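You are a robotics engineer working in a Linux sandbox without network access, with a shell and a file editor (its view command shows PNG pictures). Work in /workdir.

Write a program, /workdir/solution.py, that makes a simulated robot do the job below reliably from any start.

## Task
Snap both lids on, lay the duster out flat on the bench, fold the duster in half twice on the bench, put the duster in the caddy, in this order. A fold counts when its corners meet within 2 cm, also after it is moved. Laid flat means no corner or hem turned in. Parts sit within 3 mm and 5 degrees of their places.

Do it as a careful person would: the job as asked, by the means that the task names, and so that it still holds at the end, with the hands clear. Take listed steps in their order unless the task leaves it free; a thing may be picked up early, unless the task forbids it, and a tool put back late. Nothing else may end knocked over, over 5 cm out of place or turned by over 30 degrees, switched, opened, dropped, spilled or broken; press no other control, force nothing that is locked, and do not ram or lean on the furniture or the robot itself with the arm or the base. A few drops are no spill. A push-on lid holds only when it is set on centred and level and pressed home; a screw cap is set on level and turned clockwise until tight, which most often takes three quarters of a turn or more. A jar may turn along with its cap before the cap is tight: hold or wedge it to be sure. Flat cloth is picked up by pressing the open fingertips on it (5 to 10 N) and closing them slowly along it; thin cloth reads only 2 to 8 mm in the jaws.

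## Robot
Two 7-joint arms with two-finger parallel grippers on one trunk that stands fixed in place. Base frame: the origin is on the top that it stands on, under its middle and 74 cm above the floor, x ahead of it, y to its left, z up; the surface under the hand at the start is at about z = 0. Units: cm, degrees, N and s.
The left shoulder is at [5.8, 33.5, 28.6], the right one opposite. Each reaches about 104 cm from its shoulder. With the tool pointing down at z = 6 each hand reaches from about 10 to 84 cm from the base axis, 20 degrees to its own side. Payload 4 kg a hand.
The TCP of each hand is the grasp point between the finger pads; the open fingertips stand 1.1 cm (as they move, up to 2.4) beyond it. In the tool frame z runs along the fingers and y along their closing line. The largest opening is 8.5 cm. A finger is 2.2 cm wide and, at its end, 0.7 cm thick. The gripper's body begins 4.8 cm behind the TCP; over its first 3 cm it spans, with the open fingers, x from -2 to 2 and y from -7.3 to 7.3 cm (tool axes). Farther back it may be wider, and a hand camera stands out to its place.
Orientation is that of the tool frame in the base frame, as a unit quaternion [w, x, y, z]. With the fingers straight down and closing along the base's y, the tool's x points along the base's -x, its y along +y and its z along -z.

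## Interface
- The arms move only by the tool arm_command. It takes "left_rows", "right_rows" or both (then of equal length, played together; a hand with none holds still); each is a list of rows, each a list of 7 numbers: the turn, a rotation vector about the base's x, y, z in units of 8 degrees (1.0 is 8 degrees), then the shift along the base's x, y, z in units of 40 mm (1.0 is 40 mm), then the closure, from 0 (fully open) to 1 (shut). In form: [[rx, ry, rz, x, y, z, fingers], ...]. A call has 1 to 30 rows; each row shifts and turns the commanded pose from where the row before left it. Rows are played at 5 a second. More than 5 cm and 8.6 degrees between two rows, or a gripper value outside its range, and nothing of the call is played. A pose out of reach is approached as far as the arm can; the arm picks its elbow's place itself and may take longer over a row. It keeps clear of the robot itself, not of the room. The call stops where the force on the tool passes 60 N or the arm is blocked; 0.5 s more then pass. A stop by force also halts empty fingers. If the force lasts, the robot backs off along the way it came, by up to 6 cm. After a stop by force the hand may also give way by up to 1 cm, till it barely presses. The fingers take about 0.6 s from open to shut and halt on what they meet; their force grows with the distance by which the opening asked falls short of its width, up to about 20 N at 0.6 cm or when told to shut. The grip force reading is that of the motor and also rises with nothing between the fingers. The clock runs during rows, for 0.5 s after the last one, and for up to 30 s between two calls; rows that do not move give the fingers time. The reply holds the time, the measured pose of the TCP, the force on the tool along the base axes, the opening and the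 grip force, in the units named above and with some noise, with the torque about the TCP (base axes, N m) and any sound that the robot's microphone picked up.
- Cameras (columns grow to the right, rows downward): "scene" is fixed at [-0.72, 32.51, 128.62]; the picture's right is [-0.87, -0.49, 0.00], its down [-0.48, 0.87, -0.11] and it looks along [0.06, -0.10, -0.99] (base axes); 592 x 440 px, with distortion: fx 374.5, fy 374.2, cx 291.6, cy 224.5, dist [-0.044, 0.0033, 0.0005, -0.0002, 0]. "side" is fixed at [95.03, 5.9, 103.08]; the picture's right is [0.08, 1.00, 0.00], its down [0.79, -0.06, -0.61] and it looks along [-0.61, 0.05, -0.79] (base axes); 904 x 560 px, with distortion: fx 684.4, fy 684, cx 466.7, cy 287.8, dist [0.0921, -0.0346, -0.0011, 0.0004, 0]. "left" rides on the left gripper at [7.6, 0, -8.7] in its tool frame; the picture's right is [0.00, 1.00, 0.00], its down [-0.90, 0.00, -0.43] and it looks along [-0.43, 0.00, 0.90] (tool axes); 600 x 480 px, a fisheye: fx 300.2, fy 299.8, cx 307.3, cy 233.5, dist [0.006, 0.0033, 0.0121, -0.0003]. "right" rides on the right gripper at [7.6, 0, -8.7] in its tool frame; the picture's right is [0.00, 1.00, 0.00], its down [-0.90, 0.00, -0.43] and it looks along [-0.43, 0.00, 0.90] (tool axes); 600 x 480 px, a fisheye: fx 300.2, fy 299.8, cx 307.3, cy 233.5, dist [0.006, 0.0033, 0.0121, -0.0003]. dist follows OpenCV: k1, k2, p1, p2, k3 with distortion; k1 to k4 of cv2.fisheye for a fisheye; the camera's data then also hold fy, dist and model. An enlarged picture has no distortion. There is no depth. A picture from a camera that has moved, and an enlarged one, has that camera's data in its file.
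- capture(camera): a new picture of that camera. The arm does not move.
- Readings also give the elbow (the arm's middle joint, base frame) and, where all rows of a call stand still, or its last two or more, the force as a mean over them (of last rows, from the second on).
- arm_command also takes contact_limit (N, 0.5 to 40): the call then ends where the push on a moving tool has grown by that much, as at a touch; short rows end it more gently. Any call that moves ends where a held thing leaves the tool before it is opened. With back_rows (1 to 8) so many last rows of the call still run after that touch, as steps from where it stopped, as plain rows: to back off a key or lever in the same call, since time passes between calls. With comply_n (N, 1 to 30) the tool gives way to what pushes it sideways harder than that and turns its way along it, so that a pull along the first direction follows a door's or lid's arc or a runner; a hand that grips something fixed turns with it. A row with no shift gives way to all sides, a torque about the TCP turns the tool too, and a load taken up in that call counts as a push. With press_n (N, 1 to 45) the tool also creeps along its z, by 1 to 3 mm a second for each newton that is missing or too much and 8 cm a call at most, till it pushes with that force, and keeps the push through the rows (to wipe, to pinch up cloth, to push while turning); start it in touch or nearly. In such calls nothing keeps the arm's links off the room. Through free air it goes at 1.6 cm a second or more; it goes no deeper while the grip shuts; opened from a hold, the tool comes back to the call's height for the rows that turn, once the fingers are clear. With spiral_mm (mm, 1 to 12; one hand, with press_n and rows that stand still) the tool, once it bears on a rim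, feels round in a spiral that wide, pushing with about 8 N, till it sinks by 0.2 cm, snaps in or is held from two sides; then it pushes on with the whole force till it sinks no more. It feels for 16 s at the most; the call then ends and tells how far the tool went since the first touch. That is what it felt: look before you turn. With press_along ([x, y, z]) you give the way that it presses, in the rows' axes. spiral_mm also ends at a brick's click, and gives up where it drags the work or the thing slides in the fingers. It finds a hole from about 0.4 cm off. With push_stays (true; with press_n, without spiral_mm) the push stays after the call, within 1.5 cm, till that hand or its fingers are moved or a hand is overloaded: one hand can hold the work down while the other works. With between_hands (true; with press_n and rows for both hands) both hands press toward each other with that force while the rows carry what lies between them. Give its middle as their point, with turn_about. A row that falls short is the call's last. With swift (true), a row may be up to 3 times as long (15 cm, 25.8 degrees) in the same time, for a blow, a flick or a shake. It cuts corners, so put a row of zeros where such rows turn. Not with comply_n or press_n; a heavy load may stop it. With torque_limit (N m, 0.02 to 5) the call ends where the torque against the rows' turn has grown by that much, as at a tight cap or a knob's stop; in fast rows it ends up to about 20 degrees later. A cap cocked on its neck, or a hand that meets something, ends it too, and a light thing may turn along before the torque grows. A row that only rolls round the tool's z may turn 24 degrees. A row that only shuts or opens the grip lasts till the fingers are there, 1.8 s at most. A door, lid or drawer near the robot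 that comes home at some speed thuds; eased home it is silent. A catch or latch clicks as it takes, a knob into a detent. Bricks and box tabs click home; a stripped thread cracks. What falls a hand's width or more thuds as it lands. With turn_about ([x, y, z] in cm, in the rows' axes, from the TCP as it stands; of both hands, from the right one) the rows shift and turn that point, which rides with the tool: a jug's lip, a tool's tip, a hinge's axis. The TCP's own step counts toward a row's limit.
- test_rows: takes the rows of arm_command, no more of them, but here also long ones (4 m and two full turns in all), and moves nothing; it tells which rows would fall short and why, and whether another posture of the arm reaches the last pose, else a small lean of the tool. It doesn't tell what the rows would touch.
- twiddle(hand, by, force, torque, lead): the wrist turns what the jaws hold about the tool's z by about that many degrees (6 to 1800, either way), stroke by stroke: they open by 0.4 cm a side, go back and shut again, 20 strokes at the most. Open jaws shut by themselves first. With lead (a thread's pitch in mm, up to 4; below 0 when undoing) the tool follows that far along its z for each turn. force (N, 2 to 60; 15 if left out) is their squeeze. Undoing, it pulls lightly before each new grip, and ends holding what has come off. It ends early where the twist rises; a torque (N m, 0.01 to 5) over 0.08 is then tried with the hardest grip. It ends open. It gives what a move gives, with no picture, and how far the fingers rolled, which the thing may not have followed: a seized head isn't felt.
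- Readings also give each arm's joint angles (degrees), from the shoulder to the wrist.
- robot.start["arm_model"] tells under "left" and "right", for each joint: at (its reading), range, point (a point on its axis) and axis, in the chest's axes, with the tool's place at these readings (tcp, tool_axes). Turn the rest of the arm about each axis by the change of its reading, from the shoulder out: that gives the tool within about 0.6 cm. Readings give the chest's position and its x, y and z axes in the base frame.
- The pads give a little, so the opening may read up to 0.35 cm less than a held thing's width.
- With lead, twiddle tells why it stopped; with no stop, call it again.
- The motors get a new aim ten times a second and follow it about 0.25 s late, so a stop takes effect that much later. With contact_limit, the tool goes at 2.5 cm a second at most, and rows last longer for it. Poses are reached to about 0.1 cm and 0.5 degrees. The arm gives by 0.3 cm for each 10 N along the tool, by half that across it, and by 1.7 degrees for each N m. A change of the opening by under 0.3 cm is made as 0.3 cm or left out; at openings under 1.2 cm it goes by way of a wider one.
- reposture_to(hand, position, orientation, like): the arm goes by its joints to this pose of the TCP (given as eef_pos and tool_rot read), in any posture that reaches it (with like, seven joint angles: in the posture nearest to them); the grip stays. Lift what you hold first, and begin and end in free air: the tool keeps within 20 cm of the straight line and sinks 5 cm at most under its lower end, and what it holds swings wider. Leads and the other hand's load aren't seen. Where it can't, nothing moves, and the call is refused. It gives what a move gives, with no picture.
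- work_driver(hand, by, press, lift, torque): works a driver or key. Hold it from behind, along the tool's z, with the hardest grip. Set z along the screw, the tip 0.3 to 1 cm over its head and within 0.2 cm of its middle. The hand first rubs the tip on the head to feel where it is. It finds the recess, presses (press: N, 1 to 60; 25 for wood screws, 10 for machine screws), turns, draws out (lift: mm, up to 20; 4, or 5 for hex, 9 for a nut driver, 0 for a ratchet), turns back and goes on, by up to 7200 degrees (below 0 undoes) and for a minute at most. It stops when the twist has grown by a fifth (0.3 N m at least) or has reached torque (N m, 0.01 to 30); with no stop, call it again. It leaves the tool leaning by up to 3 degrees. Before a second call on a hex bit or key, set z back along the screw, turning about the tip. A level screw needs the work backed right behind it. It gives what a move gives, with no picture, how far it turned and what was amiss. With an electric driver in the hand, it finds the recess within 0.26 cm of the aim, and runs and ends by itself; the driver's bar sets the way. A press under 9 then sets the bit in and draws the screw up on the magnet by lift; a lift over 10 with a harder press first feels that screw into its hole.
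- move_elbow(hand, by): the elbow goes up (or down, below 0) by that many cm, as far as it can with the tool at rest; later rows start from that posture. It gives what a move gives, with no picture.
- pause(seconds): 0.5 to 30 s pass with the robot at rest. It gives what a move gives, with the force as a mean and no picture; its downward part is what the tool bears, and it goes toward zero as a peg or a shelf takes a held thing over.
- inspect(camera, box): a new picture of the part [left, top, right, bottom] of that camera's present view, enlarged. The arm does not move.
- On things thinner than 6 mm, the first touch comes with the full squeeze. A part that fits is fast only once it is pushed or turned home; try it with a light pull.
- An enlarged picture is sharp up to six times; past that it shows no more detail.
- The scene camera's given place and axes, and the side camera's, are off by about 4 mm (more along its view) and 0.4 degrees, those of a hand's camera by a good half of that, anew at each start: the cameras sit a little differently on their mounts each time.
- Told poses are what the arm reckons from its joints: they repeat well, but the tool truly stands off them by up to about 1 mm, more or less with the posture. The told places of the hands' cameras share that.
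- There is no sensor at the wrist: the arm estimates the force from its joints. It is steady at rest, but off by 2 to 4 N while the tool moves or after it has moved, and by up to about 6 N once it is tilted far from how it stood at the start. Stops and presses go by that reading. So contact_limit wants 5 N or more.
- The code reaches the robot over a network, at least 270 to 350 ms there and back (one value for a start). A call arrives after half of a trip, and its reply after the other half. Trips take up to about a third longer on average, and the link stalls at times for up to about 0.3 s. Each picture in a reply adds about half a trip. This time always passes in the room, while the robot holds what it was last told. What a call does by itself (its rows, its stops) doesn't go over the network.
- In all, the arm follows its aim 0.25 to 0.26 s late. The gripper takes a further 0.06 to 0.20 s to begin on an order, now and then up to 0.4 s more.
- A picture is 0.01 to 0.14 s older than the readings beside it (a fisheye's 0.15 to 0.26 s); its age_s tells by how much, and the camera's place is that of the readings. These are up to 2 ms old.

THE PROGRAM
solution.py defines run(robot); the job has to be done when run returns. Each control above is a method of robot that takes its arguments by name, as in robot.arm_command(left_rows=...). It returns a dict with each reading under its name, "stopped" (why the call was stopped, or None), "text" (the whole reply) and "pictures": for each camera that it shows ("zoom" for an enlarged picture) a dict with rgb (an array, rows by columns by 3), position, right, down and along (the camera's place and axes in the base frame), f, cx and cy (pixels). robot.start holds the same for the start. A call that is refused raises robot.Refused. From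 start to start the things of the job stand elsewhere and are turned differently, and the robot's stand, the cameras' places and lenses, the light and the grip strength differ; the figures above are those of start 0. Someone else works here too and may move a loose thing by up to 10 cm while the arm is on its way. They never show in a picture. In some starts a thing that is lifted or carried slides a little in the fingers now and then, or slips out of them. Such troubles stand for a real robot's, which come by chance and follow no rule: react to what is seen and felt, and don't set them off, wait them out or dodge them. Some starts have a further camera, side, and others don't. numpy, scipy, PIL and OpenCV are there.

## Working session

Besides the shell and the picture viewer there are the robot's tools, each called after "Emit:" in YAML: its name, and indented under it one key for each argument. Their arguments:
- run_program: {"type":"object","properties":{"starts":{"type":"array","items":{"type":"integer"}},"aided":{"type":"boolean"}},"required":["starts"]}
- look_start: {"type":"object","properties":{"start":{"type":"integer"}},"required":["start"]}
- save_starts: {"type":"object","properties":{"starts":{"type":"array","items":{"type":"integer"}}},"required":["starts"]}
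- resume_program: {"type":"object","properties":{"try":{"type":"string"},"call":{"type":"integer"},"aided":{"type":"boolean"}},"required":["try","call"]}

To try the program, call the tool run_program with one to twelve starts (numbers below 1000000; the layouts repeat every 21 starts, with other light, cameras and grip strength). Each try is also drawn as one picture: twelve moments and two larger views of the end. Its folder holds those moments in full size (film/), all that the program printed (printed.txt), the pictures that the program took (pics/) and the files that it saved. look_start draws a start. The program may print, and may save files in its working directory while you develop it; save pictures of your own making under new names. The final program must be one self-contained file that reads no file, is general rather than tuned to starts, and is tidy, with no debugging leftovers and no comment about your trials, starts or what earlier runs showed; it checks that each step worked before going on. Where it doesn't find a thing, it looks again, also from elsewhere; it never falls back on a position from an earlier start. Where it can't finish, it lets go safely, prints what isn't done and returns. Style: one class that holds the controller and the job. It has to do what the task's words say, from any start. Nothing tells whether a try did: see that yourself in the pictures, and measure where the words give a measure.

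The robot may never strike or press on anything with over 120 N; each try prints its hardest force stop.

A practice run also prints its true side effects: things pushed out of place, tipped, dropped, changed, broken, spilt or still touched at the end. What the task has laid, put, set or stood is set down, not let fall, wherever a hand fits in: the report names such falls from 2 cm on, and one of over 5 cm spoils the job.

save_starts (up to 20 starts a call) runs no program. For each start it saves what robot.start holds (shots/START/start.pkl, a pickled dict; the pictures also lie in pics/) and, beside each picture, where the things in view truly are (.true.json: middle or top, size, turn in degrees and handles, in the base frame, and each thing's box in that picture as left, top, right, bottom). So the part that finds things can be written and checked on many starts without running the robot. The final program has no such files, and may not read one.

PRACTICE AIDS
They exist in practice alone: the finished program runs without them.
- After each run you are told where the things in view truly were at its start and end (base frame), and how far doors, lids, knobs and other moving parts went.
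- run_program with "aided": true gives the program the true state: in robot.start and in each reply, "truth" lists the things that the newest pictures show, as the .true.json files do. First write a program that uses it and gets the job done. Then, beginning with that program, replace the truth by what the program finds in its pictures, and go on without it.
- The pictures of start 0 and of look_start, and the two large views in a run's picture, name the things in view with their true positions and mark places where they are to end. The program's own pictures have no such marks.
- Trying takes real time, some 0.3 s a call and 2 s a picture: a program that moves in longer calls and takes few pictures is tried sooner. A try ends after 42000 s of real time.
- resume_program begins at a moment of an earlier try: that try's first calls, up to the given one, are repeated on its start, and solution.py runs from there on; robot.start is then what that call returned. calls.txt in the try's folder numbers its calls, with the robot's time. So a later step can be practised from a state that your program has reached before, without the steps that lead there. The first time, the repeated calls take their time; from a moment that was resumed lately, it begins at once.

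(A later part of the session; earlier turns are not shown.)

```bash
cd /workdir && cat src/head.py src/shape.py src/caddy.py
```

```text
"""Two-armed job: snap both tin lids on, spread the duster, fold it twice and put it in the caddy.

Units are cm, degrees and N; places are in the robot's base frame.
"""
import itertools
import re

import cv2
import numpy as np
from scipy import ndimage, optimize
from scipy.spatial.transform import Rotation

HANDS = ('left', 'right')
SIGN = {'left': 1, 'right': -1}
TOOL_DOWN = Rotation.from_matrix(np.diag([-1.0, 1.0, -1.0]))
UPPER_ARM, FOREARM, HAND_LENGTH = 42.1, 31.4, 30.95
SHOULDER_AHEAD, SHOULDER_ASIDE = 6.0, 33.0
WRIST_GAP, CAMERA_GAP = 18.3, 17.6
FULL_OPENING = 8.53
# Balls that enclose a hand: toward its camera, along the closing line, behind the TCP, radius.
HAND_BALLS = np.array([[7.6, 0, 9.5, 2.3], [-4.7, 0, 10, 2.6], [0, 5.3, 6, 2.0], [0, -5.3, 6, 2.0],
                       [5.5, 2.5, 18, 3.0], [5.5, -2.5, 18, 3.0], [0, 0, HAND_LENGTH, 7.5]])


def unit(vector):
    return np.asarray(vector, float) / max(np.linalg.norm(vector), 1e-9)


def heading(degrees):
    return np.array([np.cos(np.radians(degrees)), np.sin(np.radians(degrees))])


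def bearing(vector):
    return np.degrees(np.arctan2(vector[1], vector[0]))


def wrap(degrees, period=360.0):
    return (degrees + period / 2) % period - period / 2


def left_of(vector):
    return np.array([-vector[1], vector[0]])


def distance(a, b):
    return float(np.linalg.norm(np.subtract(a, b)))


def tip_depth(opening):
    """How far the fingertips stand beyond the TCP at this opening."""
    return np.sqrt(5.715 ** 2 - (opening / 2 - 0.6) ** 2) - 3.305


def tool_rotation(yaw, lean):
    """Fingers down, turned by yaw; lean (degrees, a level vector) tips the wrist that way."""
    tip = Rotation.from_rotvec([-lean[1], lean[0], 0.0], degrees=True)
    return tip * Rotation.from_euler('z', yaw, degrees=True) * TOOL_DOWN


def up_of(lean):
    """A hand's axis, from the fingertips toward the wrist, at a lean or at each of many."""
    lean = np.radians(lean)
    tilt = np.linalg.norm(lean, axis=-1, keepdims=True)
    return np.concatenate([lean * np.sinc(tilt / np.pi), np.cos(tilt)], -1)


def wrist_of(aim):
    return aim[..., :3] + HAND_LENGTH * up_of(aim[..., 4:6])


def tilt_of(aim):
    return aim[4:6] @ heading(aim[3])


def middle_of(points):
    return np.mean(list(points), axis=0)


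def tip_aims(xy, height, yaw, opening, tilts, pitches):
    """Aims that hold the fingertips at a place, tilted about their closing line and pitched along it."""
    lean = np.outer(tilts, heading(yaw)) + np.outer(pitches, heading(yaw + 90))
    up, depth = up_of(lean), tip_depth(opening)
    heel = 1.1 * np.abs(np.sin(np.radians(tilts))) + (0.75 + opening / 2) * np.abs(np.sin(np.radians(pitches)))
    return np.column_stack([xy + up[:, :2] * (depth - 0.5), height + depth * up[:, 2] + heel,
                            np.full(len(lean), yaw), lean, np.full(len(lean), opening)])


def hand_balls(aims):
    """The middles of the balls that enclose a hand, at each of these aims."""
    up = up_of(aims[:, 4:6])
    closing = np.cross(up, np.column_stack([*heading(aims[:, 3]), np.zeros(len(aims))]))
    closing /= np.linalg.norm(closing, axis=1, keepdims=True)
    return aims[:, None, :3] + HAND_BALLS[:, :3] @ np.stack([np.cross(up, closing), closing, up], 1)


def row_between(aim, goal):
    turn = tool_rotation(goal[3], goal[4:6]) * tool_rotation(aim[3], aim[4:6]).inv()
    row = [*(turn.as_rotvec(degrees=True) / 8), *((goal[:3] - aim[:3]) / 4), np.clip(1 - goal[6] / FULL_OPENING, 0, 1)]
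    return [float(value) for value in row]


def project(picture, points):
    """Pixels at which points of the base frame show in a picture."""
    offset = np.asarray(points, float) - picture['position']
    x, y, z = offset @ picture['right'], offset @ picture['down'], offset @ picture['along']
    k = picture.get('dist')
    if picture.get('model') == 'fisheye':
        radius = np.hypot(x, y) + 1e-12
        angle = np.arctan2(radius, z)
        scale = angle * np.polyval([k[3], k[2], k[1], k[0], 1.0], angle ** 2) / radius
        u, v = x * scale, y * scale
    else:
        u, v = x / np.maximum(z, 1e-3), y / np.maximum(z, 1e-3)
        if k is not None:
            r2 = np.minimum(u * u + v * v, 2.0)
            scale = np.polyval([k[4], k[1], k[0], 1.0], r2)
            u, v = (u * scale + 2 * k[2] * u * v + k[3] * (r2 + 2 * u * u),
                    v * scale + k[2] * (r2 + 2 * v * v) + 2 * k[3] * u * v)
    return np.stack([picture['cx'] + picture['f'] * u, picture['cy'] + picture.get('fy', picture['f']) * v], -1)


def sample(picture, points):
    """Colours of a picture at a grid of points, and which of the points it shows."""
    pixels = project(picture, points).astype(np.float32)
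    rows, columns = picture['rgb'].shape[:2]
    shown = (pixels[..., 0] > 1) & (pixels[..., 0] < columns - 2) & (pixels[..., 1] > 1) & (pixels[..., 1] < rows - 2)
    colours = cv2.remap(picture['rgb'].astype(np.float32), pixels[..., 0], pixels[..., 1], cv2.INTER_LINEAR)
    return colours, shown


def yellowness(colours):
    logs = np.log(colours + 4.0)
    return 2 * logs[..., 1] - logs[..., 0] - logs[..., 2]


def top_view(picture, low, high, height, step):
    """The picture redrawn from above on the level plane at this height; rows run along x."""
    x, y = np.meshgrid(np.arange(low[0], high[0], step), np.arange(low[1], high[1], step), indexing='ij')
    return sample(picture, np.stack([x, y, np.full_like(x, height)], -1))


SIDE = 31.2
LAYER = 0.12
PINCH = 4.6
GATHERED = 1.3
SCOOP, SCOOP_PITCH, OVERHANG, INSET, TAB = 5.0, 28.0, 2.6, 1.9, 2.4
CELL = 0.15
WORK_LOW, WORK_HIGH = np.array([8.0, -56.0]), np.array([63.0, 62.0])


def cloth_mask(picture, height):
    """The largest yellow patch on the bench as a top-view mask, and whether all of it is in view."""
    colours, shown = top_view(picture, WORK_LOW, WORK_HIGH, height, CELL)
    colours = cv2.GaussianBlur(colours, (0, 0), 0.7)
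    yellow = yellowness(colours)
    warm = shown & (colours[..., 0] > 1.25 * colours[..., 2]) & (colours[..., 0] > 50) & (np.abs(yellow - 0.1) < 0.2)
    wood = np.median(yellow[warm]) if warm.any() else 0.1
    mask = ndimage.binary_opening((yellow > wood + 0.17) & shown & (colours[..., 0] > 35), iterations=1)
    labels, count = ndimage.label(ndimage.binary_closing(mask, iterations=3))
    if count == 0:
        return None, False
    mask = ndimage.binary_fill_holes(labels == 1 + np.argmax(np.bincount(labels.ravel())[1:]))
    if mask.sum() * CELL ** 2 < 50:
        return None, False
    rim = ndimage.binary_dilation(mask, iterations=5) & ~mask
    hidden = ~shown | (colours[..., 0] < 0.3 * np.median(colours[..., 0][mask]))
    return mask, (rim & hidden).sum() < 0.03 * rim.sum()


def outline_of(mask, spacing=0.25):
    """The edge of a mask as evenly spaced points, anticlockwise seen from above."""
    contour = max(cv2.findContours(mask.astype(np.uint8), cv2.RETR_EXTERNAL, cv2.CHAIN_APPROX_NONE)[0], key=len)
    points = ndimage.gaussian_filter1d(contour[:, 0, ::-1] * CELL + WORK_LOW, 1.5, axis=0, mode='wrap')
    if cv2.contourArea(points.astype(np.float32), oriented=True) < 0:
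        points = points[::-1]
    closed = np.vstack([points, points[:1]])
    along = np.r_[0, np.cumsum(np.linalg.norm(np.diff(closed, axis=0), axis=1))]
    marks = np.arange(0, along[-1], spacing)
    return np.stack([np.interp(marks, along, closed[:, axis]) for axis in (0, 1)], -1)


def area_of(outline):
    return cv2.contourArea(outline.astype(np.float32))


def tips_of(outline, reach=14):
    """The outline's convex corners, each with its place, its angle and the way into the cloth."""
    ahead, behind = np.roll(outline, -reach, 0) - outline, np.roll(outline, reach, 0) - outline
    angles = (bearing(behind.T) - bearing(ahead.T)) % 360
    tips = []
    for index in np.flatnonzero((angles == ndimage.minimum_filter1d(angles, 17, mode='wrap')) & (angles < 150)):
        inward = heading(bearing(ahead[index]) + angles[index] / 2)
        tips.append({'index': index, 'point': outline[index], 'angle': angles[index], 'inward': inward})
    return tips


def whole_edges(outline, tips, corner):
    """Pairs of tips that may lie on one hem, each after its doubt; corner is a tip known to be the cloth's own."""
    pairs = []
    for first, second in itertools.permutations(tips, 2):
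        steps = (second['index'] - first['index']) % len(outline)
        length = distance(first['point'], second['point'])
        if not 0.55 * SIDE < length < 1.25 * SIDE or steps > len(outline) / 2:
            continue
        stretch = np.roll(outline, -first['index'], 0)[:steps] - first['point']
        bow = stretch @ left_of(unit(second['point'] - first['point']))
        doubt = (max(0.0, SIDE - 1.0 - length) / 2.5 + max(0.0, length - SIDE - 0.7) / 1.0
                 + max(0.0, -bow.min() - 0.4) / 0.8 + max(0.0, bow.max() - 1.0) / 2.0)
        for tip in (first, second):
            if corner and tip['index'] == corner['index']:
                doubt -= 1.0
            else:
                doubt += max(0.0, tip['angle'] - 98) / 15 + max(0.0, 80 - tip['angle']) / 25
        pairs.append((doubt, first, second))
    return pairs


def front_hem(outline):
    """The two ends, anticlockwise, of a clean hem that faces about +x; or None."""
    pairs = [(doubt, first['point'], second['point']) for doubt, first, second in whole_edges(outline, tips_of(outline), None)
             if doubt < 1.5 and abs(bearing(second['point'] - first['point']) - 90) < 30]
    return min(pairs, key=lambda pair: pair[0])[1:] if pairs else None


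def straight_run(outline, index, sense):
    """For how many points the outline runs straight on from an index, anticlockwise (sense 1) or clockwise."""
    points = outline[(index + sense * np.arange(min(4 * int(SIDE), len(outline) // 2))) % len(outline)]
    for count in range(16, len(points)):
        off = (points[4:count] - points[4]) @ left_of(unit(points[count] - points[4]))
        if (sense * off).min() < -0.7 or (sense * off).max() > 1.1:
            return count - 6
    return len(points) - 1


def trailing_tip(outline, laid):
    """The tip that came down first as the duster was laid, which is one of its own corners."""
    return min(tips_of(outline), key=lambda tip: tip['point'] @ laid['way'] + 0.04 * abs(tip['angle'] - 85), default=None)


def hold_points(outline, laid):
    """Pairs of points to hang the duster from, anticlockwise along its outline, the most promising first.

    Best are the two ends of a hem. Next best is a corner with a point far along one of its hems.
    The side by which it was last held is left out: it may be a fold that only looks like a hem.
    """
    tips = tips_of(outline)
    tail = trailing_tip(outline, laid) if laid else None
    if laid:
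        head = (outline @ laid['way']).max()
        held = lambda tip: tip['point'] @ laid['way'] > head - (7.0 if laid['hands'] == 2 else 4.0)
    pairs = []
    for doubt, first, second in whole_edges(outline, tips, tail):
        count = held(first) + held(second) if laid else 0
        if count < (laid['hands'] if laid else 1):
            pairs.append((doubt + 1.0 * count + 1.5 * (not laid), first['point'], second['point']))
    for sense in (1, -1) if tail else ():
        run = straight_run(outline, tail['index'], sense)
        far = outline[(tail['index'] + sense * max(run - 4, 72)) % len(outline)]
        pairs.append((5.0 - run / 60, *(tail['point'], far)[::sense]))
    return [pair[1:] for pair in sorted(pairs, key=lambda pair: pair[0]) if pair[0] < (5.0 if tail else 3.0)]


def drag_tips(outline, laid, misses):
    """Tips to drag the duster by, the likeliest corner first; each miss moves on to the next."""
    tail = trailing_tip(outline, laid) if laid else None
    tips = sorted(tips_of(outline), key=lambda tip: abs(tip['angle'] - 65) - 100 * (tail is not None and tip['index'] == tail['index']))
    middle = outline.mean(axis=0)
    tips += [{'point': point, 'inward': unit(middle - point)} for point in outline[::len(outline) // 8]]
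    return tips[misses % len(tips):] + tips[:misses % len(tips)]


def pinch_spot(outline, point, yaw, opening, caution):
    """The place nearest to a point of the outline where fingers turned by yaw find enough cloth between them."""
    axes, step = np.array([heading(yaw), heading(yaw + 90)]), 0.1
    patch = np.zeros((241, 241), np.uint8)
    cv2.fillPoly(patch, [np.round((outline - point) @ axes.T / step + 120).astype(np.int32)], 1)
    cover = cv2.blur(patch.astype(np.float32), (int((2.9 + 2 * caution) / step) | 1, int((opening + 1.5 + caution) / step) | 1))
    across, along = (np.indices(patch.shape) - 120) * step
    cost = np.hypot(along, across) + 7.5 * (1 - cover) + 20 * np.maximum(0, 0.6 - cover)
    best = np.unravel_index(np.argmin(cost), cost.shape)
    return point + np.array([along[best], across[best]]) @ axes


def fit_quad(outline):
    """The four corners, anticlockwise, of the straight-sided figure that fits an outline best."""
    quad = cv2.boxPoints(cv2.minAreaRect(outline.astype(np.float32))).astype(float)
    if cv2.contourArea(quad.astype(np.float32), oriented=True) < 0:
        quad = quad[::-1]
    for band in (2.5, 1.0):
        lines = []
        for start, end in zip(quad, np.roll(quad, -1, 0)):
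            way = unit(end - start)
            along, off = (outline - start) @ way, (outline - start) @ left_of(way)
            near = (np.abs(off) < band) & (np.abs(along / distance(start, end) - 0.5) < 0.38)
            if near.sum() < 8:
                return quad
            line = cv2.fitLine(outline[near].astype(np.float32), cv2.DIST_HUBER, 0.15, 0.01, 0.01).ravel()
            normal = left_of(line[:2])
            lines.append([*normal, normal @ line[2:]])
        lines = np.array(lines, float)
        quad = np.array([np.linalg.lstsq(lines[[k - 1, k], :2], lines[[k - 1, k], 2], rcond=None)[0] for k in range(4)])
    return quad


def side_lengths(quad):
    return np.linalg.norm(np.roll(quad, -1, 0) - quad, axis=1)


def flat_faults(outline):
    """How far an outline falls short of the spread square: at its worst corner, and along its hems."""
    quad = fit_quad(outline)
    corner = max(np.linalg.norm(outline - point, axis=1).min() for point in quad)
    dent = max(cv2.pointPolygonTest(quad.astype(np.float32), (float(x), float(y)), True) for x, y in outline)
    return corner, max(dent, np.abs(side_lengths(quad) - SIDE).max())



def corner_of(mask, guess, outward):
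    """The corner of a squarely lying cloth that is near a guess and points outward (the signs of x and y); or the guess."""
    offsets = (guess - np.argwhere(mask) * CELL - WORK_LOW) * outward
    offsets = offsets[(np.abs(offsets - 2.0) < 5.5).all(1)]
    found = []
    for axis in (0, 1):
        edges = [offsets[np.abs(offsets[:, 1 - axis] - across) < 0.3, axis].min(initial=9.0) for across in (1.5, 2.2, 2.9, 3.6, 4.3)]
        found.append(np.median(edges) + 0.1)
    return guess - outward * np.where(np.abs(found) < 3.0, found, 0.0)


def overhang_of(length):
    """How far cloth of this length is to jut over the edge; the short, twice folded duster is stiffer."""
    return OVERHANG + 0.6 * (length < 0.6 * SIDE)


CADDY_SIZE = np.array([27.0, 30.0])
TRAY_SIZE, TRAY_MIDDLE, TRAY_FLOOR = np.array([25.8, 21.6]), np.array([0.0, -3.6]), 0.6
CADDY_TOP, LIDS_TOP, SHELF_FROM = 2.6, 5.4, 8.5


def in_caddy(caddy, xy):
    """A point in the frame of a caddy [x, y, yaw]: along its shelf, and toward the shelf."""
    return (np.asarray(xy) - caddy[:2]) @ np.array([heading(caddy[2]), heading(caddy[2] + 90)]).T


def from_caddy(caddy, local):
    return caddy[:2] + np.asarray(local) @ np.array([heading(caddy[2]), heading(caddy[2] + 90)])


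def caddy_corners(caddy):
    return from_caddy(caddy, CADDY_SIZE / 2 * np.array([[1, 1], [-1, 1], [-1, -1], [1, -1]]))
```

```bash
cd /workdir && cat src/motion.py src/dev.py src/cloth.py
```

```text
class Job:
    """The controller of both arms, and the job that it does with them.

    A hand's aim is [x, y, z, yaw, lean_x, lean_y, opening]. Yaw is kept unwrapped so that the
    wrist never turns through its stop.
    """

    def __init__(self, robot):
        self.robot = robot
        self.reading = robot.start
        self.shoulder, self.aim = {}, {}
        chest = np.array(robot.start['chest position'])
        for hand in HANDS:
            self.shoulder[hand] = chest + [SHOULDER_AHEAD, SIGN[hand] * SHOULDER_ASIDE, 0.0]
            opening = self.opening(hand)
            self.aim[hand] = np.array([0, 0, 0, 0, 0, 0, 0.0 if opening < 1.5 else min(opening, FULL_OPENING)])
            self.resync(hand)
        self.wall = -np.inf
        self.front_edge = self.caddy = None

    # ------------------------------------------------------------------ readings

    def position(self, hand):
        return np.array(self.reading[hand + '_eef_pos'], float)

    def opening(self, hand):
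        return self.reading[hand + '_gripper_width']

    def holds(self, hand):
        return self.opening(hand) > self.aim[hand][6] + 0.06

    def force(self, hand):
        return np.array(self.reading[hand + '_contact_force'], float)

    def azimuth(self, hand, point):
        return bearing(np.asarray(point[:2]) - self.shoulder[hand][:2])

    def resync(self, hand):
        """Take the measured pose as the hand's aim."""
        w, x, y, z = self.reading[hand + '_tool_rot']
        rotation = Rotation.from_quat([x, y, z, w])
        up = -rotation.apply([0, 0, 1])
        lean = unit(up[:2]) * np.degrees(np.arccos(np.clip(up[2], -1, 1)))
        yaw = (tool_rotation(0, lean).inv() * rotation).as_rotvec(degrees=True)[2]
        roll = self.reading[hand + '_joint angles'][6] * -SIGN[hand]
        about = self.azimuth(hand, self.position(hand)) + roll - 180
        self.aim[hand][:6] = [*self.position(hand), about + wrap(-yaw - about), *lean]

    # ------------------------------------------------------------------ reach

    def in_reach(self, hand, aims, margin=0.0):
        """Which of these aims keep the elbow and the wrist's bend in range, and the hand clear of the room."""
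        wrist = wrist_of(aims) - self.shoulder[hand]
        span, level = np.linalg.norm(wrist, axis=1), np.linalg.norm(wrist[:, :2], axis=1)
        bend = np.arccos(np.clip((span ** 2 + FOREARM ** 2 - UPPER_ARM ** 2) / (2 * span * FOREARM), -1, 1))
        rise = np.arcsin(wrist[:, 2] / span) - bend
        forearm = np.column_stack([wrist[:, :2] * (np.cos(rise) / level)[:, None], np.sin(rise)])
        kink = np.degrees(np.arccos(np.clip(-(forearm * up_of(aims[:, 4:6])).sum(1), -1, 1)))
        return (span > 24.9 + margin) & (span < 72.6 - margin) & (level > 14) & (kink < 113 - margin) & self.in_clear(aims)

    def in_clear(self, aims):
        """Which of these aims keep a hand's bulk off the wall, the bench and the caddy."""
        balls, radius = hand_balls(aims), HAND_BALLS[:, 3]
        ground = np.zeros(balls.shape[:2])
        if self.caddy is not None:
            local = in_caddy(self.caddy, balls[..., :2])
            over = (np.abs(local) < CADDY_SIZE / 2 + radius[:, None]).all(-1)
            ground = over * np.where(local[..., 1] > SHELF_FROM - radius, LIDS_TOP, CADDY_TOP)
        return ((balls[..., 1] - radius > self.wall) & (balls[..., 2] - radius > ground)).all(1)

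    def pose(self, hand, xy, z, yaw=None, opening=None, lean=(0.0, 0.0)):
        """An aim at this place, which departs from the given lean only as far as reach demands."""
        aim = self.aim[hand]
        aim = np.array([*xy[:2], z, aim[3] if yaw is None else yaw, *lean, aim[6] if opening is None else opening])
        extra = np.stack(np.meshgrid(*[np.arange(-44, 45, 2.0)] * 2), -1).reshape(-1, 2)
        aims = np.tile(aim, (len(extra), 1))
        aims[:, 4:6] += extra
        reached = self.in_reach(hand, aims)
        return aims[reached][np.argmin(np.linalg.norm(extra[reached], axis=1))] if reached.any() else aim

    def yaw_for(self, hand, xy, yaw, period=360.0, prefer=-180.0):
        """The turn equal to yaw (within the period) that is nearest a chosen point of the wrist's range."""
        middle = self.azimuth(hand, xy) + prefer
        return middle + wrap(yaw - middle, period)

    def tip_poses(self, places, height, opening, tilts=None, pitch=(0.0, 0.0), stiffness=None):
        """Aims that put fingertips at places {hand: (xy, yaw)} with the wrists apart, and their cost; or None.

        The hands keep as near as they can to tilts, one for each, and to pitch, a level vector.
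        The pitch gives way only where it has a stiffness, which weighs it against the tilt.
        """
        gives = [0] if stiffness is None else [0, -3, 3, -6, 6, -10, 10, -15, 15, -21, 21, -28, 28, -36, 36]
        tilt, give = (grid.ravel() for grid in np.meshgrid(np.arange(-36, 37, 2.0), gives))
        aims, costs = [], []
        for hand, (xy, yaw) in places.items():
            choices = tip_aims(xy, height, yaw, opening, tilt, heading(yaw + 90) @ pitch + give)
            reached = self.in_reach(hand, choices, 0.3)
            if abs(yaw - self.azimuth(hand, xy) + 180) > 168 or not reached.any():
                return None
            aims.append(choices[reached])
            costs.append(((tilt - (tilts[hand] if tilts else 0.0)) ** 2 + (stiffness or 0.0) * give ** 2)[reached])
        cost = costs[0]
        if len(places) == 2:
            gaps = np.linalg.norm(wrist_of(aims[0])[:, None] - wrist_of(aims[1])[None], axis=2)
            (first, yaw), (second, other_yaw) = places.values()
            span, line = distance(first, second), unit(second - first)
            camera_between = max(-heading(yaw) @ line, heading(other_yaw) @ line) > 0.5
            needed = max(WRIST_GAP, camera_between * (span + 2.8 * (CAMERA_GAP - span)))
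            cost = np.where(gaps > needed, costs[0][:, None] + costs[1][None], np.inf)
        if np.isinf(cost.min()):
            return None
        best = np.unravel_index(np.argmin(cost), cost.shape)
        return {**{hand: choices[index] for hand, choices, index in zip(places, aims, best)}, 'cost': np.sqrt(cost.min())}

    # ------------------------------------------------------------------ motion

    def paths(self, legs, step, turn_step):
        """Each hand's aims, one a row, through waypoints; a leg may give its own step or rows."""
        hands = [hand for hand in HANDS if any(hand in leg for leg in legs)]
        paths = {hand: [self.aim[hand]] for hand in hands}
        for leg in legs:
            count = leg.get('rows', 1)
            for hand in hands:
                change = leg.get(hand, paths[hand][-1]) - paths[hand][-1]
                turn = abs(change[3]) + np.linalg.norm(change[4:6])
                count = max(count, np.linalg.norm(change[:3]) / leg.get('step', step), turn / turn_step)
            for hand in hands:
                last = paths[hand][-1]
                paths[hand] += list(np.linspace(last, leg.get(hand, last), int(np.ceil(count - 1e-6)) + 1)[1:])
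        return paths

    def can_move(self, *legs):
        """Whether the robot finds every one of these waypoints in reach."""
        paths = self.paths([{hand: leg[hand] for hand in HANDS if hand in leg} for leg in legs], 40.0, 70.0)
        rows = {hand + '_rows': [row_between(*pair) for pair in zip(path, path[1:])][:30] for hand, path in paths.items()}
        text = self.robot.test_rows(**rows)['text']
        if 'every row is in reach' not in text: self.note('TEST', text[:300])  #DEV
        return 'every row is in reach' in text

    def move(self, *legs, step=4.5, holding=(), **options):
        """Go through waypoints, each of which gives hands their next aim. True if the hands got there.

        Cloth that only brushes past the fingers can end a call; the move then goes on, unless one
        of the hands named as holding has come empty.
        """
        paths = self.paths(legs, step, 8.2)
        last = len(next(iter(paths.values()))) - 1
        for first in range(0, last, 30):
            parts = {hand: path[first:first + 31] for hand, path in paths.items()}
            rows = {hand + '_rows': [row_between(*pair) for pair in zip(part, part[1:])] for hand, part in parts.items()}
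            self.reading = self.robot.arm_command(**rows, **options)
            self.aim.update({hand: part[-1].copy() for hand, part in parts.items()})
            self.trace(paths, options)  #DEV
            held = all(map(self.holds, holding))
            if self.reading['stopped'] or any(distance(self.aim[hand][:3], self.position(hand)) > 1.5 for hand in parts):
                for hand in parts:
                    self.resync(hand)
                brushed = re.search(r'row (\d+)[^;]*left the tool', self.reading['text'])
                rest = range(min(first + int(brushed[1]) + 1, last), last + 1) if brushed and held else ()
                return bool(rest) and self.move(*({hand: paths[hand][row] for hand in paths} for row in rest), holding=holding, **options)
            if not held:
                return False
        return True

    def straighten(self, hand):
        """Bring an arm whose elbow has swung aside back to its upright posture."""
        if abs(self.reading[hand + '_joint angles'][2]) < 45:
            return
        aim = self.park(hand)
        aim[3] = self.yaw_for(hand, aim[:2], aim[3], 360.0)
        sense, azimuth = -SIGN[hand], self.azimuth(hand, aim[:2])
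        x, y, z, w = tool_rotation(aim[3], aim[4:6]).as_quat()
        like = [sense * azimuth, 20.0, 0.0, 90.0, 0.0, 70.0, sense * (aim[3] - azimuth + 180)]
        try:
            self.reading = self.robot.reposture_to(hand=hand, position=aim[:3].tolist(), orientation=[w, x, y, z], like=like)
        except self.robot.Refused as error:
            self.note('REPOSTURE refused', error)  #DEV
            return
        self.note('REPOSTURE', hand, self.reading[hand + '_joint angles'], self.reading['text'][:200])  #DEV
        self.resync(hand)

    def shifted(self, hand, x=0.0, y=0.0, z=0.0, opening=None):
        aim = self.aim[hand] + [x, y, z, 0, 0, 0, 0]
        if opening is not None:
            aim[6] = opening
        return aim

    def picture(self, camera):
        reply = self.robot.capture(camera=camera)
        self.truth = reply.get('truth', self.truth)  #DEV
        return reply['pictures'][camera]

    def enlarged(self, camera, view, points):
        """An enlarged picture of the part of a camera's view that holds these points."""
        pixels = project(view, points)
        rows, columns = view['rgb'].shape[:2]
        low, high = np.maximum(pixels.min(0), 0), np.minimum(pixels.max(0), [columns - 1, rows - 1])
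        reply = self.robot.inspect(camera=camera, box=[int(value) for value in (*low, *high)])
        self.truth = reply.get('truth', self.truth)  #DEV
        return reply['pictures']['zoom']

    truth = None
    t0 = None
    def note(self, *a):
        with open('log.txt', 'a') as f: print(*a, file=f)
    def trace(self, paths, options):
        import time
        r = self.reading
        if r.get('truth'): self.truth = r['truth']
        now = time.time(); self.t0 = self.t0 or now
        s = f"  . t={r['clock']} ({now-self.t0:.0f}s)"
        for h in paths:
            s += f" {h[0].upper()} {np.round(self.position(h),1).tolist()} y{self.aim[h][3]:.0f} l{np.linalg.norm(self.aim[h][4:6]):.0f} F{np.round(self.force(h)).astype(int).tolist()} w{self.opening(h)} g{r[h+'_grip_force']}"
            e = distance(self.position(h), self.aim[h][:3])
            if e > 0.5 and not r['stopped']: s += f' OFF{e:.1f}'
        if options: s += ' ' + str(options)
        ex = [l for l in r['text'].split('\n') if not l.startswith(('left_', 'right_', 'chest', 'clock', 'right joints', 'left joints'))]
        self.note(s, ' | '.join(ex)[:330])
    def things(self, name):
        return [t for t in (self.truth or self.robot.start.get('truth') or []) if t['name'] == name]
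    def du(self, tag=''):
        t = self.things('duster')
        if not t: return None
        t = t[0]
        c = np.array(t['own_corners']); d = lambda i, j: round(distance(c[i], c[j]), 1)
        self.note('DUSTER', tag, 'own', t['own_corners'], 'open', t['lies_open'], 'top', t['top_z'], 'sides', d(0, 1), d(1, 2), d(2, 3), d(3, 0), 'diag', d(0, 2), d(1, 3))
        return np.array(t['own_corners'])
    nsave = 0
    def dump(self, pic, tag, marks=(), low=(14, -14), high=(60, 54), outline=None):
        import pickle
        self.nsave += 1
        t = self.things('duster')
        col, _ = top_view(pic, low, high, 0.2, 0.125)
        im = np.ascontiguousarray(col.clip(0, 255).astype(np.uint8)[:, :, ::-1])
        px = lambda p: (int((p[1]-low[1])*8), int((p[0]-low[0])*8))
        if outline is not None:
            for p in outline[::2]: im[min(max(px(p)[1], 0), im.shape[0]-1), min(max(px(p)[0], 0), im.shape[1]-1)] = 0
        if t:
            for k, c in enumerate(t[0]['own_corners']):
                cv2.circle(im, px(c), 3, (255, 0, 0), 1); cv2.putText(im, f'{k}', px(np.add(c, 0.5)), 0, 0.6, (255, 0, 0), 2)
        for m in marks: cv2.circle(im, px(m), 6, (0, 0, 255), 2)
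        cv2.imwrite(f'v{self.nsave:02d}_{tag}.png', im)
        pickle.dump(dict(pic=pic, truth=t), open(f'v{self.nsave:02d}_{tag}.pkl', 'wb'))
    def true_caddy(self):
        t = [t for t in self.things('caddy') if 'top' in t][0]
        return np.array([*(t['top'][:2] + 3.6 * heading(t['yaw'] + 270)), wrap(t['yaw'] + 180)])
    def true_wall(self):
        return self.things('bench')[0]['top'][1] - 81 + 0.7
    def gaps(self, tag, way):
        if not self.things('duster'): return
        c = np.array(self.things('duster')[0]['own_corners']); r = (c - c.mean(0))
        d = sorted(round(distance(a, b), 1) for a, b in itertools.combinations(c, 2))
        self.note('GAPS', tag, 'along', (r[:, :2] @ way).round(1), 'across', (r[:, :2] @ left_of(way)).round(1), 'z', c[:, 2], 'top', self.things('duster')[0]['top_z'], 'max', d[1] if d[-1] > 25 else d[-1])
    def halves(self, plan):
        if not self.things('duster'): return
        c = np.array(self.things('duster')[0]['own_corners'])[:, :2]; m = np.mean([self.position(h)[:2] for h in HANDS], 0)
        self.note('HALVES', ((c - m) @ heading(plan['line'] - 90)).round(1))
    def key(self):
        return int(round(self.robot.start['pictures']['scene']['position'][0]*100 + self.robot.start['pictures']['scene']['position'][1]*100))

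    views = {}
    def peek(self, tag, centre, size=9.0, camera='side'):
        if camera not in self.views or camera in HANDS:
            try: self.views[camera] = self.picture(camera)
            except self.robot.Refused: camera = 'scene'; self.views[camera] = self.picture(camera)
        view = self.views[camera]
        c = np.array([*centre[:2], centre[2] if len(centre) > 2 else 1.5])
        pts = [c + size*(a*np.array(view['right']) + b*np.array(view['down'])) for a in (-1, 1) for b in (-.75, .75)]
        z = self.enlarged(camera, view, pts)
        self.nsave += 1
        cv2.imwrite(f'p{self.nsave:02d}_{tag}.png', cv2.resize(z['rgb'][:, :, ::-1], (480, 360), interpolation=cv2.INTER_AREA))
    filming = False
    def film(self, tag):
        if self.filming:
            hs = [h for h in HANDS if self.opening(h) < 7] or HANDS
            c = np.mean([self.position(h) for h in hs], 0)
            self.peek(tag, [c[0], c[1], max(2, c[2] - 4)], 18.0)
    lagging = False
    def lag(self, tag, plan):
        if not self.lagging or not self.things('duster'): return
        c = np.array(self.things('duster')[0]['own_corners'])[:, :2]; ax = heading(plan['line'] - 90)
        if self.lagging == 2: self.peek(f'{tag}', self.position('left') - [0, 0, 1.5], 4.5, 'left')
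        if tag is None: self.c0 = c; return
        self.note('LAG', tag, ((c - self.c0) @ ax).round(1), [self.opening(h) for h in HANDS], [round(self.force(h)[2]) for h in HANDS])

    # ------------------------------------------------------------------ handling cloth

    def park(self, hand, other=None):
        """An aim that keeps a hand out of the way; the right one goes far out when the other works on its side."""
        offset = [34.0, 12.0] if hand == 'left' else [32.0, 12.0] if other is None or other[1] > 4 else [56.0, 0.0]
        xy = self.shoulder[hand][:2] + offset
        return self.pose(hand, xy, 26.0, self.yaw_for(hand, xy, self.aim[hand][3]), FULL_OPENING)

    def raised(self, height=15.0):
        """A leg that takes both hands straight up to at least this height."""
        return {hand: self.pose(hand, aim[:2], max(height, aim[2]), lean=aim[4:6]) for hand, aim in self.aim.items()}

    def above(self, aims, height=13.0):
        return {hand: self.pose(hand, aims[hand][:2], height, aims[hand][3], aims[hand][6], aims[hand][4:6])
                for hand in HANDS if hand in aims}

    def approach(self, aims):
        """Legs that bring hands down to these aims from above, with an idle hand out of the way."""
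        idle = {hand: self.park(hand, aims[HANDS[hand == 'left']]) for hand in HANDS if hand not in aims}
        return [self.raised(), {**idle, **self.above(aims, 20.0)}, self.above(aims, 9.0), {**aims, 'step': 3.0}]

    def see_cloth(self, near, height=0.2):
        """The duster's outline, seen from above by the left hand."""
        for hand in HANDS:
            self.straighten(hand)
        for attempt in range(5):
            spot = np.array([np.clip(near[0], 30, 44) + 0.5, np.clip(near[1], -18, 45)])
            above = self.pose('left', spot, 35 + 2 * attempt, self.yaw_for('left', spot, 180), FULL_OPENING)
            self.move(self.raised(), {'right': self.park('right', spot), 'left': above}, {'rows': 2})
            self.seen = self.picture('left')
            mask, whole = cloth_mask(self.seen, height)
            if mask is None:
                near = np.array([38.0, (40.0, -18.0, 10.0, 25.0, 10.0)[attempt]])
                continue
            outline = outline_of(mask)
            if whole or attempt == 4:
                return outline
            near = (outline.min(0) + outline.max(0)) / 2
        raise RuntimeError('the duster was not found')

    def free_y(self, width):
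        """The middle, across the bench, of a free lane of this width beside the caddy."""
        return max(width / 4, caddy_corners(self.caddy)[:, 1].max() + width / 2 + 3.0)

    def ground(self, spot):
        """The height of what lies under a spot, or None where fingers have no room."""
        along, across = np.abs(in_caddy(self.caddy, spot))
        if along > CADDY_SIZE[0] / 2 + 4.5 or across > CADDY_SIZE[1] / 2 + 4.5:
            return 0.0 if spot[0] < self.front_edge - 2.0 else None
        along, across = np.abs(in_caddy(self.caddy, spot) - TRAY_MIDDLE)
        return TRAY_FLOOR if along < TRAY_SIZE[0] / 2 - 4 and across < TRAY_SIZE[1] / 2 - 4 else None

    def press(self, hands, force):
        """Lower the fingertips the last bit, till each hand bears on what is under it with about this force."""
        rest = {hand: self.force(hand)[2] for hand in hands}
        for _ in range(6):
            legs = {}
            for hand in hands:
                miss = force - (self.force(hand)[2] - rest[hand])
                if abs(miss) > 2.0:
                    legs[hand] = self.shifted(hand, z=-(0.4 if miss > force - 1.5 else np.clip(miss / 24, -0.5, 0.35)))
            if not legs:
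                break
            self.move(legs)

    def slide(self, spots, pivot, goal, turn, yaw, height=0.7):
        """Slide the duster with open fingertips pressed on it at spots: it turns about a pivot, which goes to a goal."""
        yaws = {hand: self.yaw_for(hand, spot, yaw, 180, -180 - turn / 2) for hand, spot in spots.items()}
        legs = []
        for done in np.linspace(0, 1, 6 + int(abs(turn) / 10)):
            turned = turn * min(1.0, 1.3 * done)
            spin, middle = np.array([heading(turned), heading(turned + 90)]), pivot + (goal - pivot) * done ** 2
            places = {hand: (middle + (spot - pivot) @ spin, yaws[hand] + turned) for hand, spot in spots.items()}
            legs.append(self.tip_poses(places, height, FULL_OPENING, stiffness=30.0))
        if None in legs or not self.move(*self.approach(legs[0])):
            self.note('NOTE no slide', [leg is None for leg in legs])  #DEV
            return False
        self.press(list(spots), 5.0)
        sunk = {hand: self.aim[hand] - legs[0][hand] for hand in spots}
        slid = [{hand: leg[hand] + sunk[hand] for hand in spots} for leg in legs[1:]]
        return self.move(*slid, {'rows': 1}, {hand: slid[-1][hand] + [0, 0, 2.5, 0, 0, 0, 0] for hand in spots}, step=1.0)

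    def sweeps(self, hands, openings, front):
        """Legs that set the fingers to these openings along the bench; only the one toward front moves."""
        legs = []
        for opening in openings:
            legs.append({})
            for hand in hands:
                was = self.aim[hand][6]
                rise = (tip_depth(opening) - tip_depth(was)) * up_of(self.aim[hand][4:6])
                legs[-1][hand] = self.shifted(hand, *(rise + [*(front * (opening - was) / 2), 0.0]), opening)
        return legs

    def pinch(self, plan):
        """Press the open fingertips on the cloth, gather it slowly, shut and lift a little."""
        hands = list(plan['yaws'])
        if not self.move(*self.approach(plan['low'])):
            return False
        self.press(hands, 7.5)
        self.move(*self.sweeps(hands, [*np.linspace(PINCH, GATHERED, 6)[1:], 0.9, 0.5, 0.0], plan['front']), {'rows': 2})
        self.move({**{hand: self.shifted(hand, z=2.0) for hand in hands}, 'step': 1.0})
        self.du('pinched'); self.note('PINCH', {h: (int(np.linalg.norm(self.aim[h][4:6])), self.opening(h), self.reading[h + '_grip_force']) for h in hands})  #DEV
        return True

    def release(self, hands, front):
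        """Open fingers that rest on the cloth, which smooths their pinch out, and rise."""
        legs = self.sweeps(hands, np.arange(GATHERED, PINCH + 0.8, 0.6), front)
        self.move(*legs, {**{hand: legs[-1][hand] + [0, 0, 3, 0, 0, 0, 0] for hand in hands}, 'step': 1.5})

    def track(self, plan, stages, span):
        """Legs that take a plan's hands, a span apart, through stages; or None if one is out of reach.

        A stage gives the point between the fingertips, the share of the turn done, the height,
        the pitch and the length of a row.
        """
        legs = []
        for middle, done, height, pitch, step in stages:
            line = heading(plan['line'] + plan['turn'] * done)
            places = {hand: (middle + SIGN[hand] * span / 2 * line, yaw + plan['swing'] * done) for hand, yaw in plan['yaws'].items()}
            aims = self.tip_poses(places, height, 0.0, None, pitch, 0.2 if height > 3 else 1.5)
            if aims is None:
                return None
            legs.append({**aims, 'step': step})
        return legs

    def laying(self, plan, span, end, way, hang, brush, floor, pitch=0.0, pace=2.5):
        """Legs that draw hanging cloth down along a way, to end with the fingertips about end.

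        Its lower edge first brushes over the ground, which turns that edge to the back. After that
        the hands still go farther ahead than down, so the cloth stays taut and takes no pleat.
        """
        stages = ((1.0 + hang + brush, 1.2 + hang, 0.0, 3.0), (1.0 + hang, hang - 1.8, 0.3, pace),
                  (2.3 + hang / 2, hang / 2 - 0.3, 0.8, pace), (3.5, 1.2, 1.0, pace), (0.0, 0.0, 1.0, pace / 2))
        return self.track(plan, [(end - back * way, 1.0, floor + height, pitch * share * way, step)
                                 for back, height, share, step in stages], span)

    def routed(self, plan, start, lay, clearance=0.0):
        """A plan with the legs that lift cloth from start and lay it down (lay: the arguments of laying); or None."""
        legs = self.laying(plan, plan['span'], **lay)
        over = lay['end'] - (1.0 + lay['hang'] + lay['brush']) * lay['way']
        top = lay['floor'] + 2.2 + lay['hang'] + clearance
        stages = ((0.0, 0.45), (0.0, 0.85), (0.2, 1.0), (0.45, 1.0), (0.72, 1.0), (1.0, 1.0))
        lift = legs and self.track(plan, [(start + (over - start) * done, done, top * risen, np.zeros(2), 3.0)
                                          for done, risen in stages], plan['span'])
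        if not lift:
            return None
        cost = plan['cost'] + 0.5 * max(leg['cost'] for leg in lift + legs) + legs[-1]['cost']
        return {**plan, 'lay': lay, 'lift': lift, 'legs': legs, 'cost': cost}

    def best_of(self, plans):
        """The cheapest of these plans that the robot finds in reach, or None."""
        for plan in sorted(filter(None, plans), key=lambda plan: plan['cost'])[:4]:
            if self.can_move(*self.approach(plan['low']), *plan['lift'], *plan['legs']):
                self.note('PLAN cost', round(plan['cost']), 'line', round(plan['line']), 'turn', round(plan['turn']), 'swing', round(plan['swing']), 'span', round(plan['span'], 1), 'way', round(bearing(plan['lay']['way'])))  #DEV
                self.dump(self.seen, 'plan', [plan['low'][h][:2] for h in plan['yaws']], outline=self.outline)  #DEV
                return plan
        return None

    def carry(self, hands, legs):
        """Move with cloth in these hands. If one loses it or is stopped, lay it down and give False."""
        if None not in legs and self.move(*legs, holding=hands):
            return True
        holding = [hand for hand in hands if self.holds(hand)]
        self.note('SLIP', holding, [leg is None for leg in legs])  #DEV
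        middle = np.array([38.0, self.free_y(SIDE)])
        if len(holding) == 2:
            shift = middle - middle_of(aim[:2] for aim in self.aim.values())
            over = {hand: self.shifted(hand, *shift) for hand in HANDS}
            self.move(self.raised(22.0), self.above(over, 30.0), self.above(over, 4.0))
        elif holding:
            hand, other = holding[0], HANDS[holding[0] == 'left']
            start, end = middle - [0.0, 12.0 * SIGN[hand]], middle + [0.0, 14.0 * SIGN[hand]]
            self.move(self.raised(20.0), {other: self.park(other, start)}, {hand: self.pose(hand, self.aim[hand][:2], 38.0)},
                      {hand: self.pose(hand, start, 38.0)}, {hand: self.pose(hand, end, 3.6)})
        self.move({hand: self.shifted(hand, opening=FULL_OPENING) for hand in hands}, {'rows': 5})
        return False

    def pull_taut(self, plan):
        """Draw the hands apart till the cloth between them is taut; gives the span to hold it at."""
        line = heading(plan['line'] + plan['turn'])
        before = (self.position('left') - self.position('right'))[:2] @ line
        room = max(4.0, 38.0 - plan['span'])
        self.move({hand: self.shifted(hand, *(SIGN[hand] * room / 2 * line)) for hand in HANDS},
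                  step=0.45, holding=HANDS, contact_limit=5)
        span = plan['span'] + (self.position('left') - self.position('right'))[:2] @ line - before
        self.note('SPAN', round(plan['span'], 1), round(span, 1), self.force('left'), self.force('right'))  #DEV
        return span - 0.8
```

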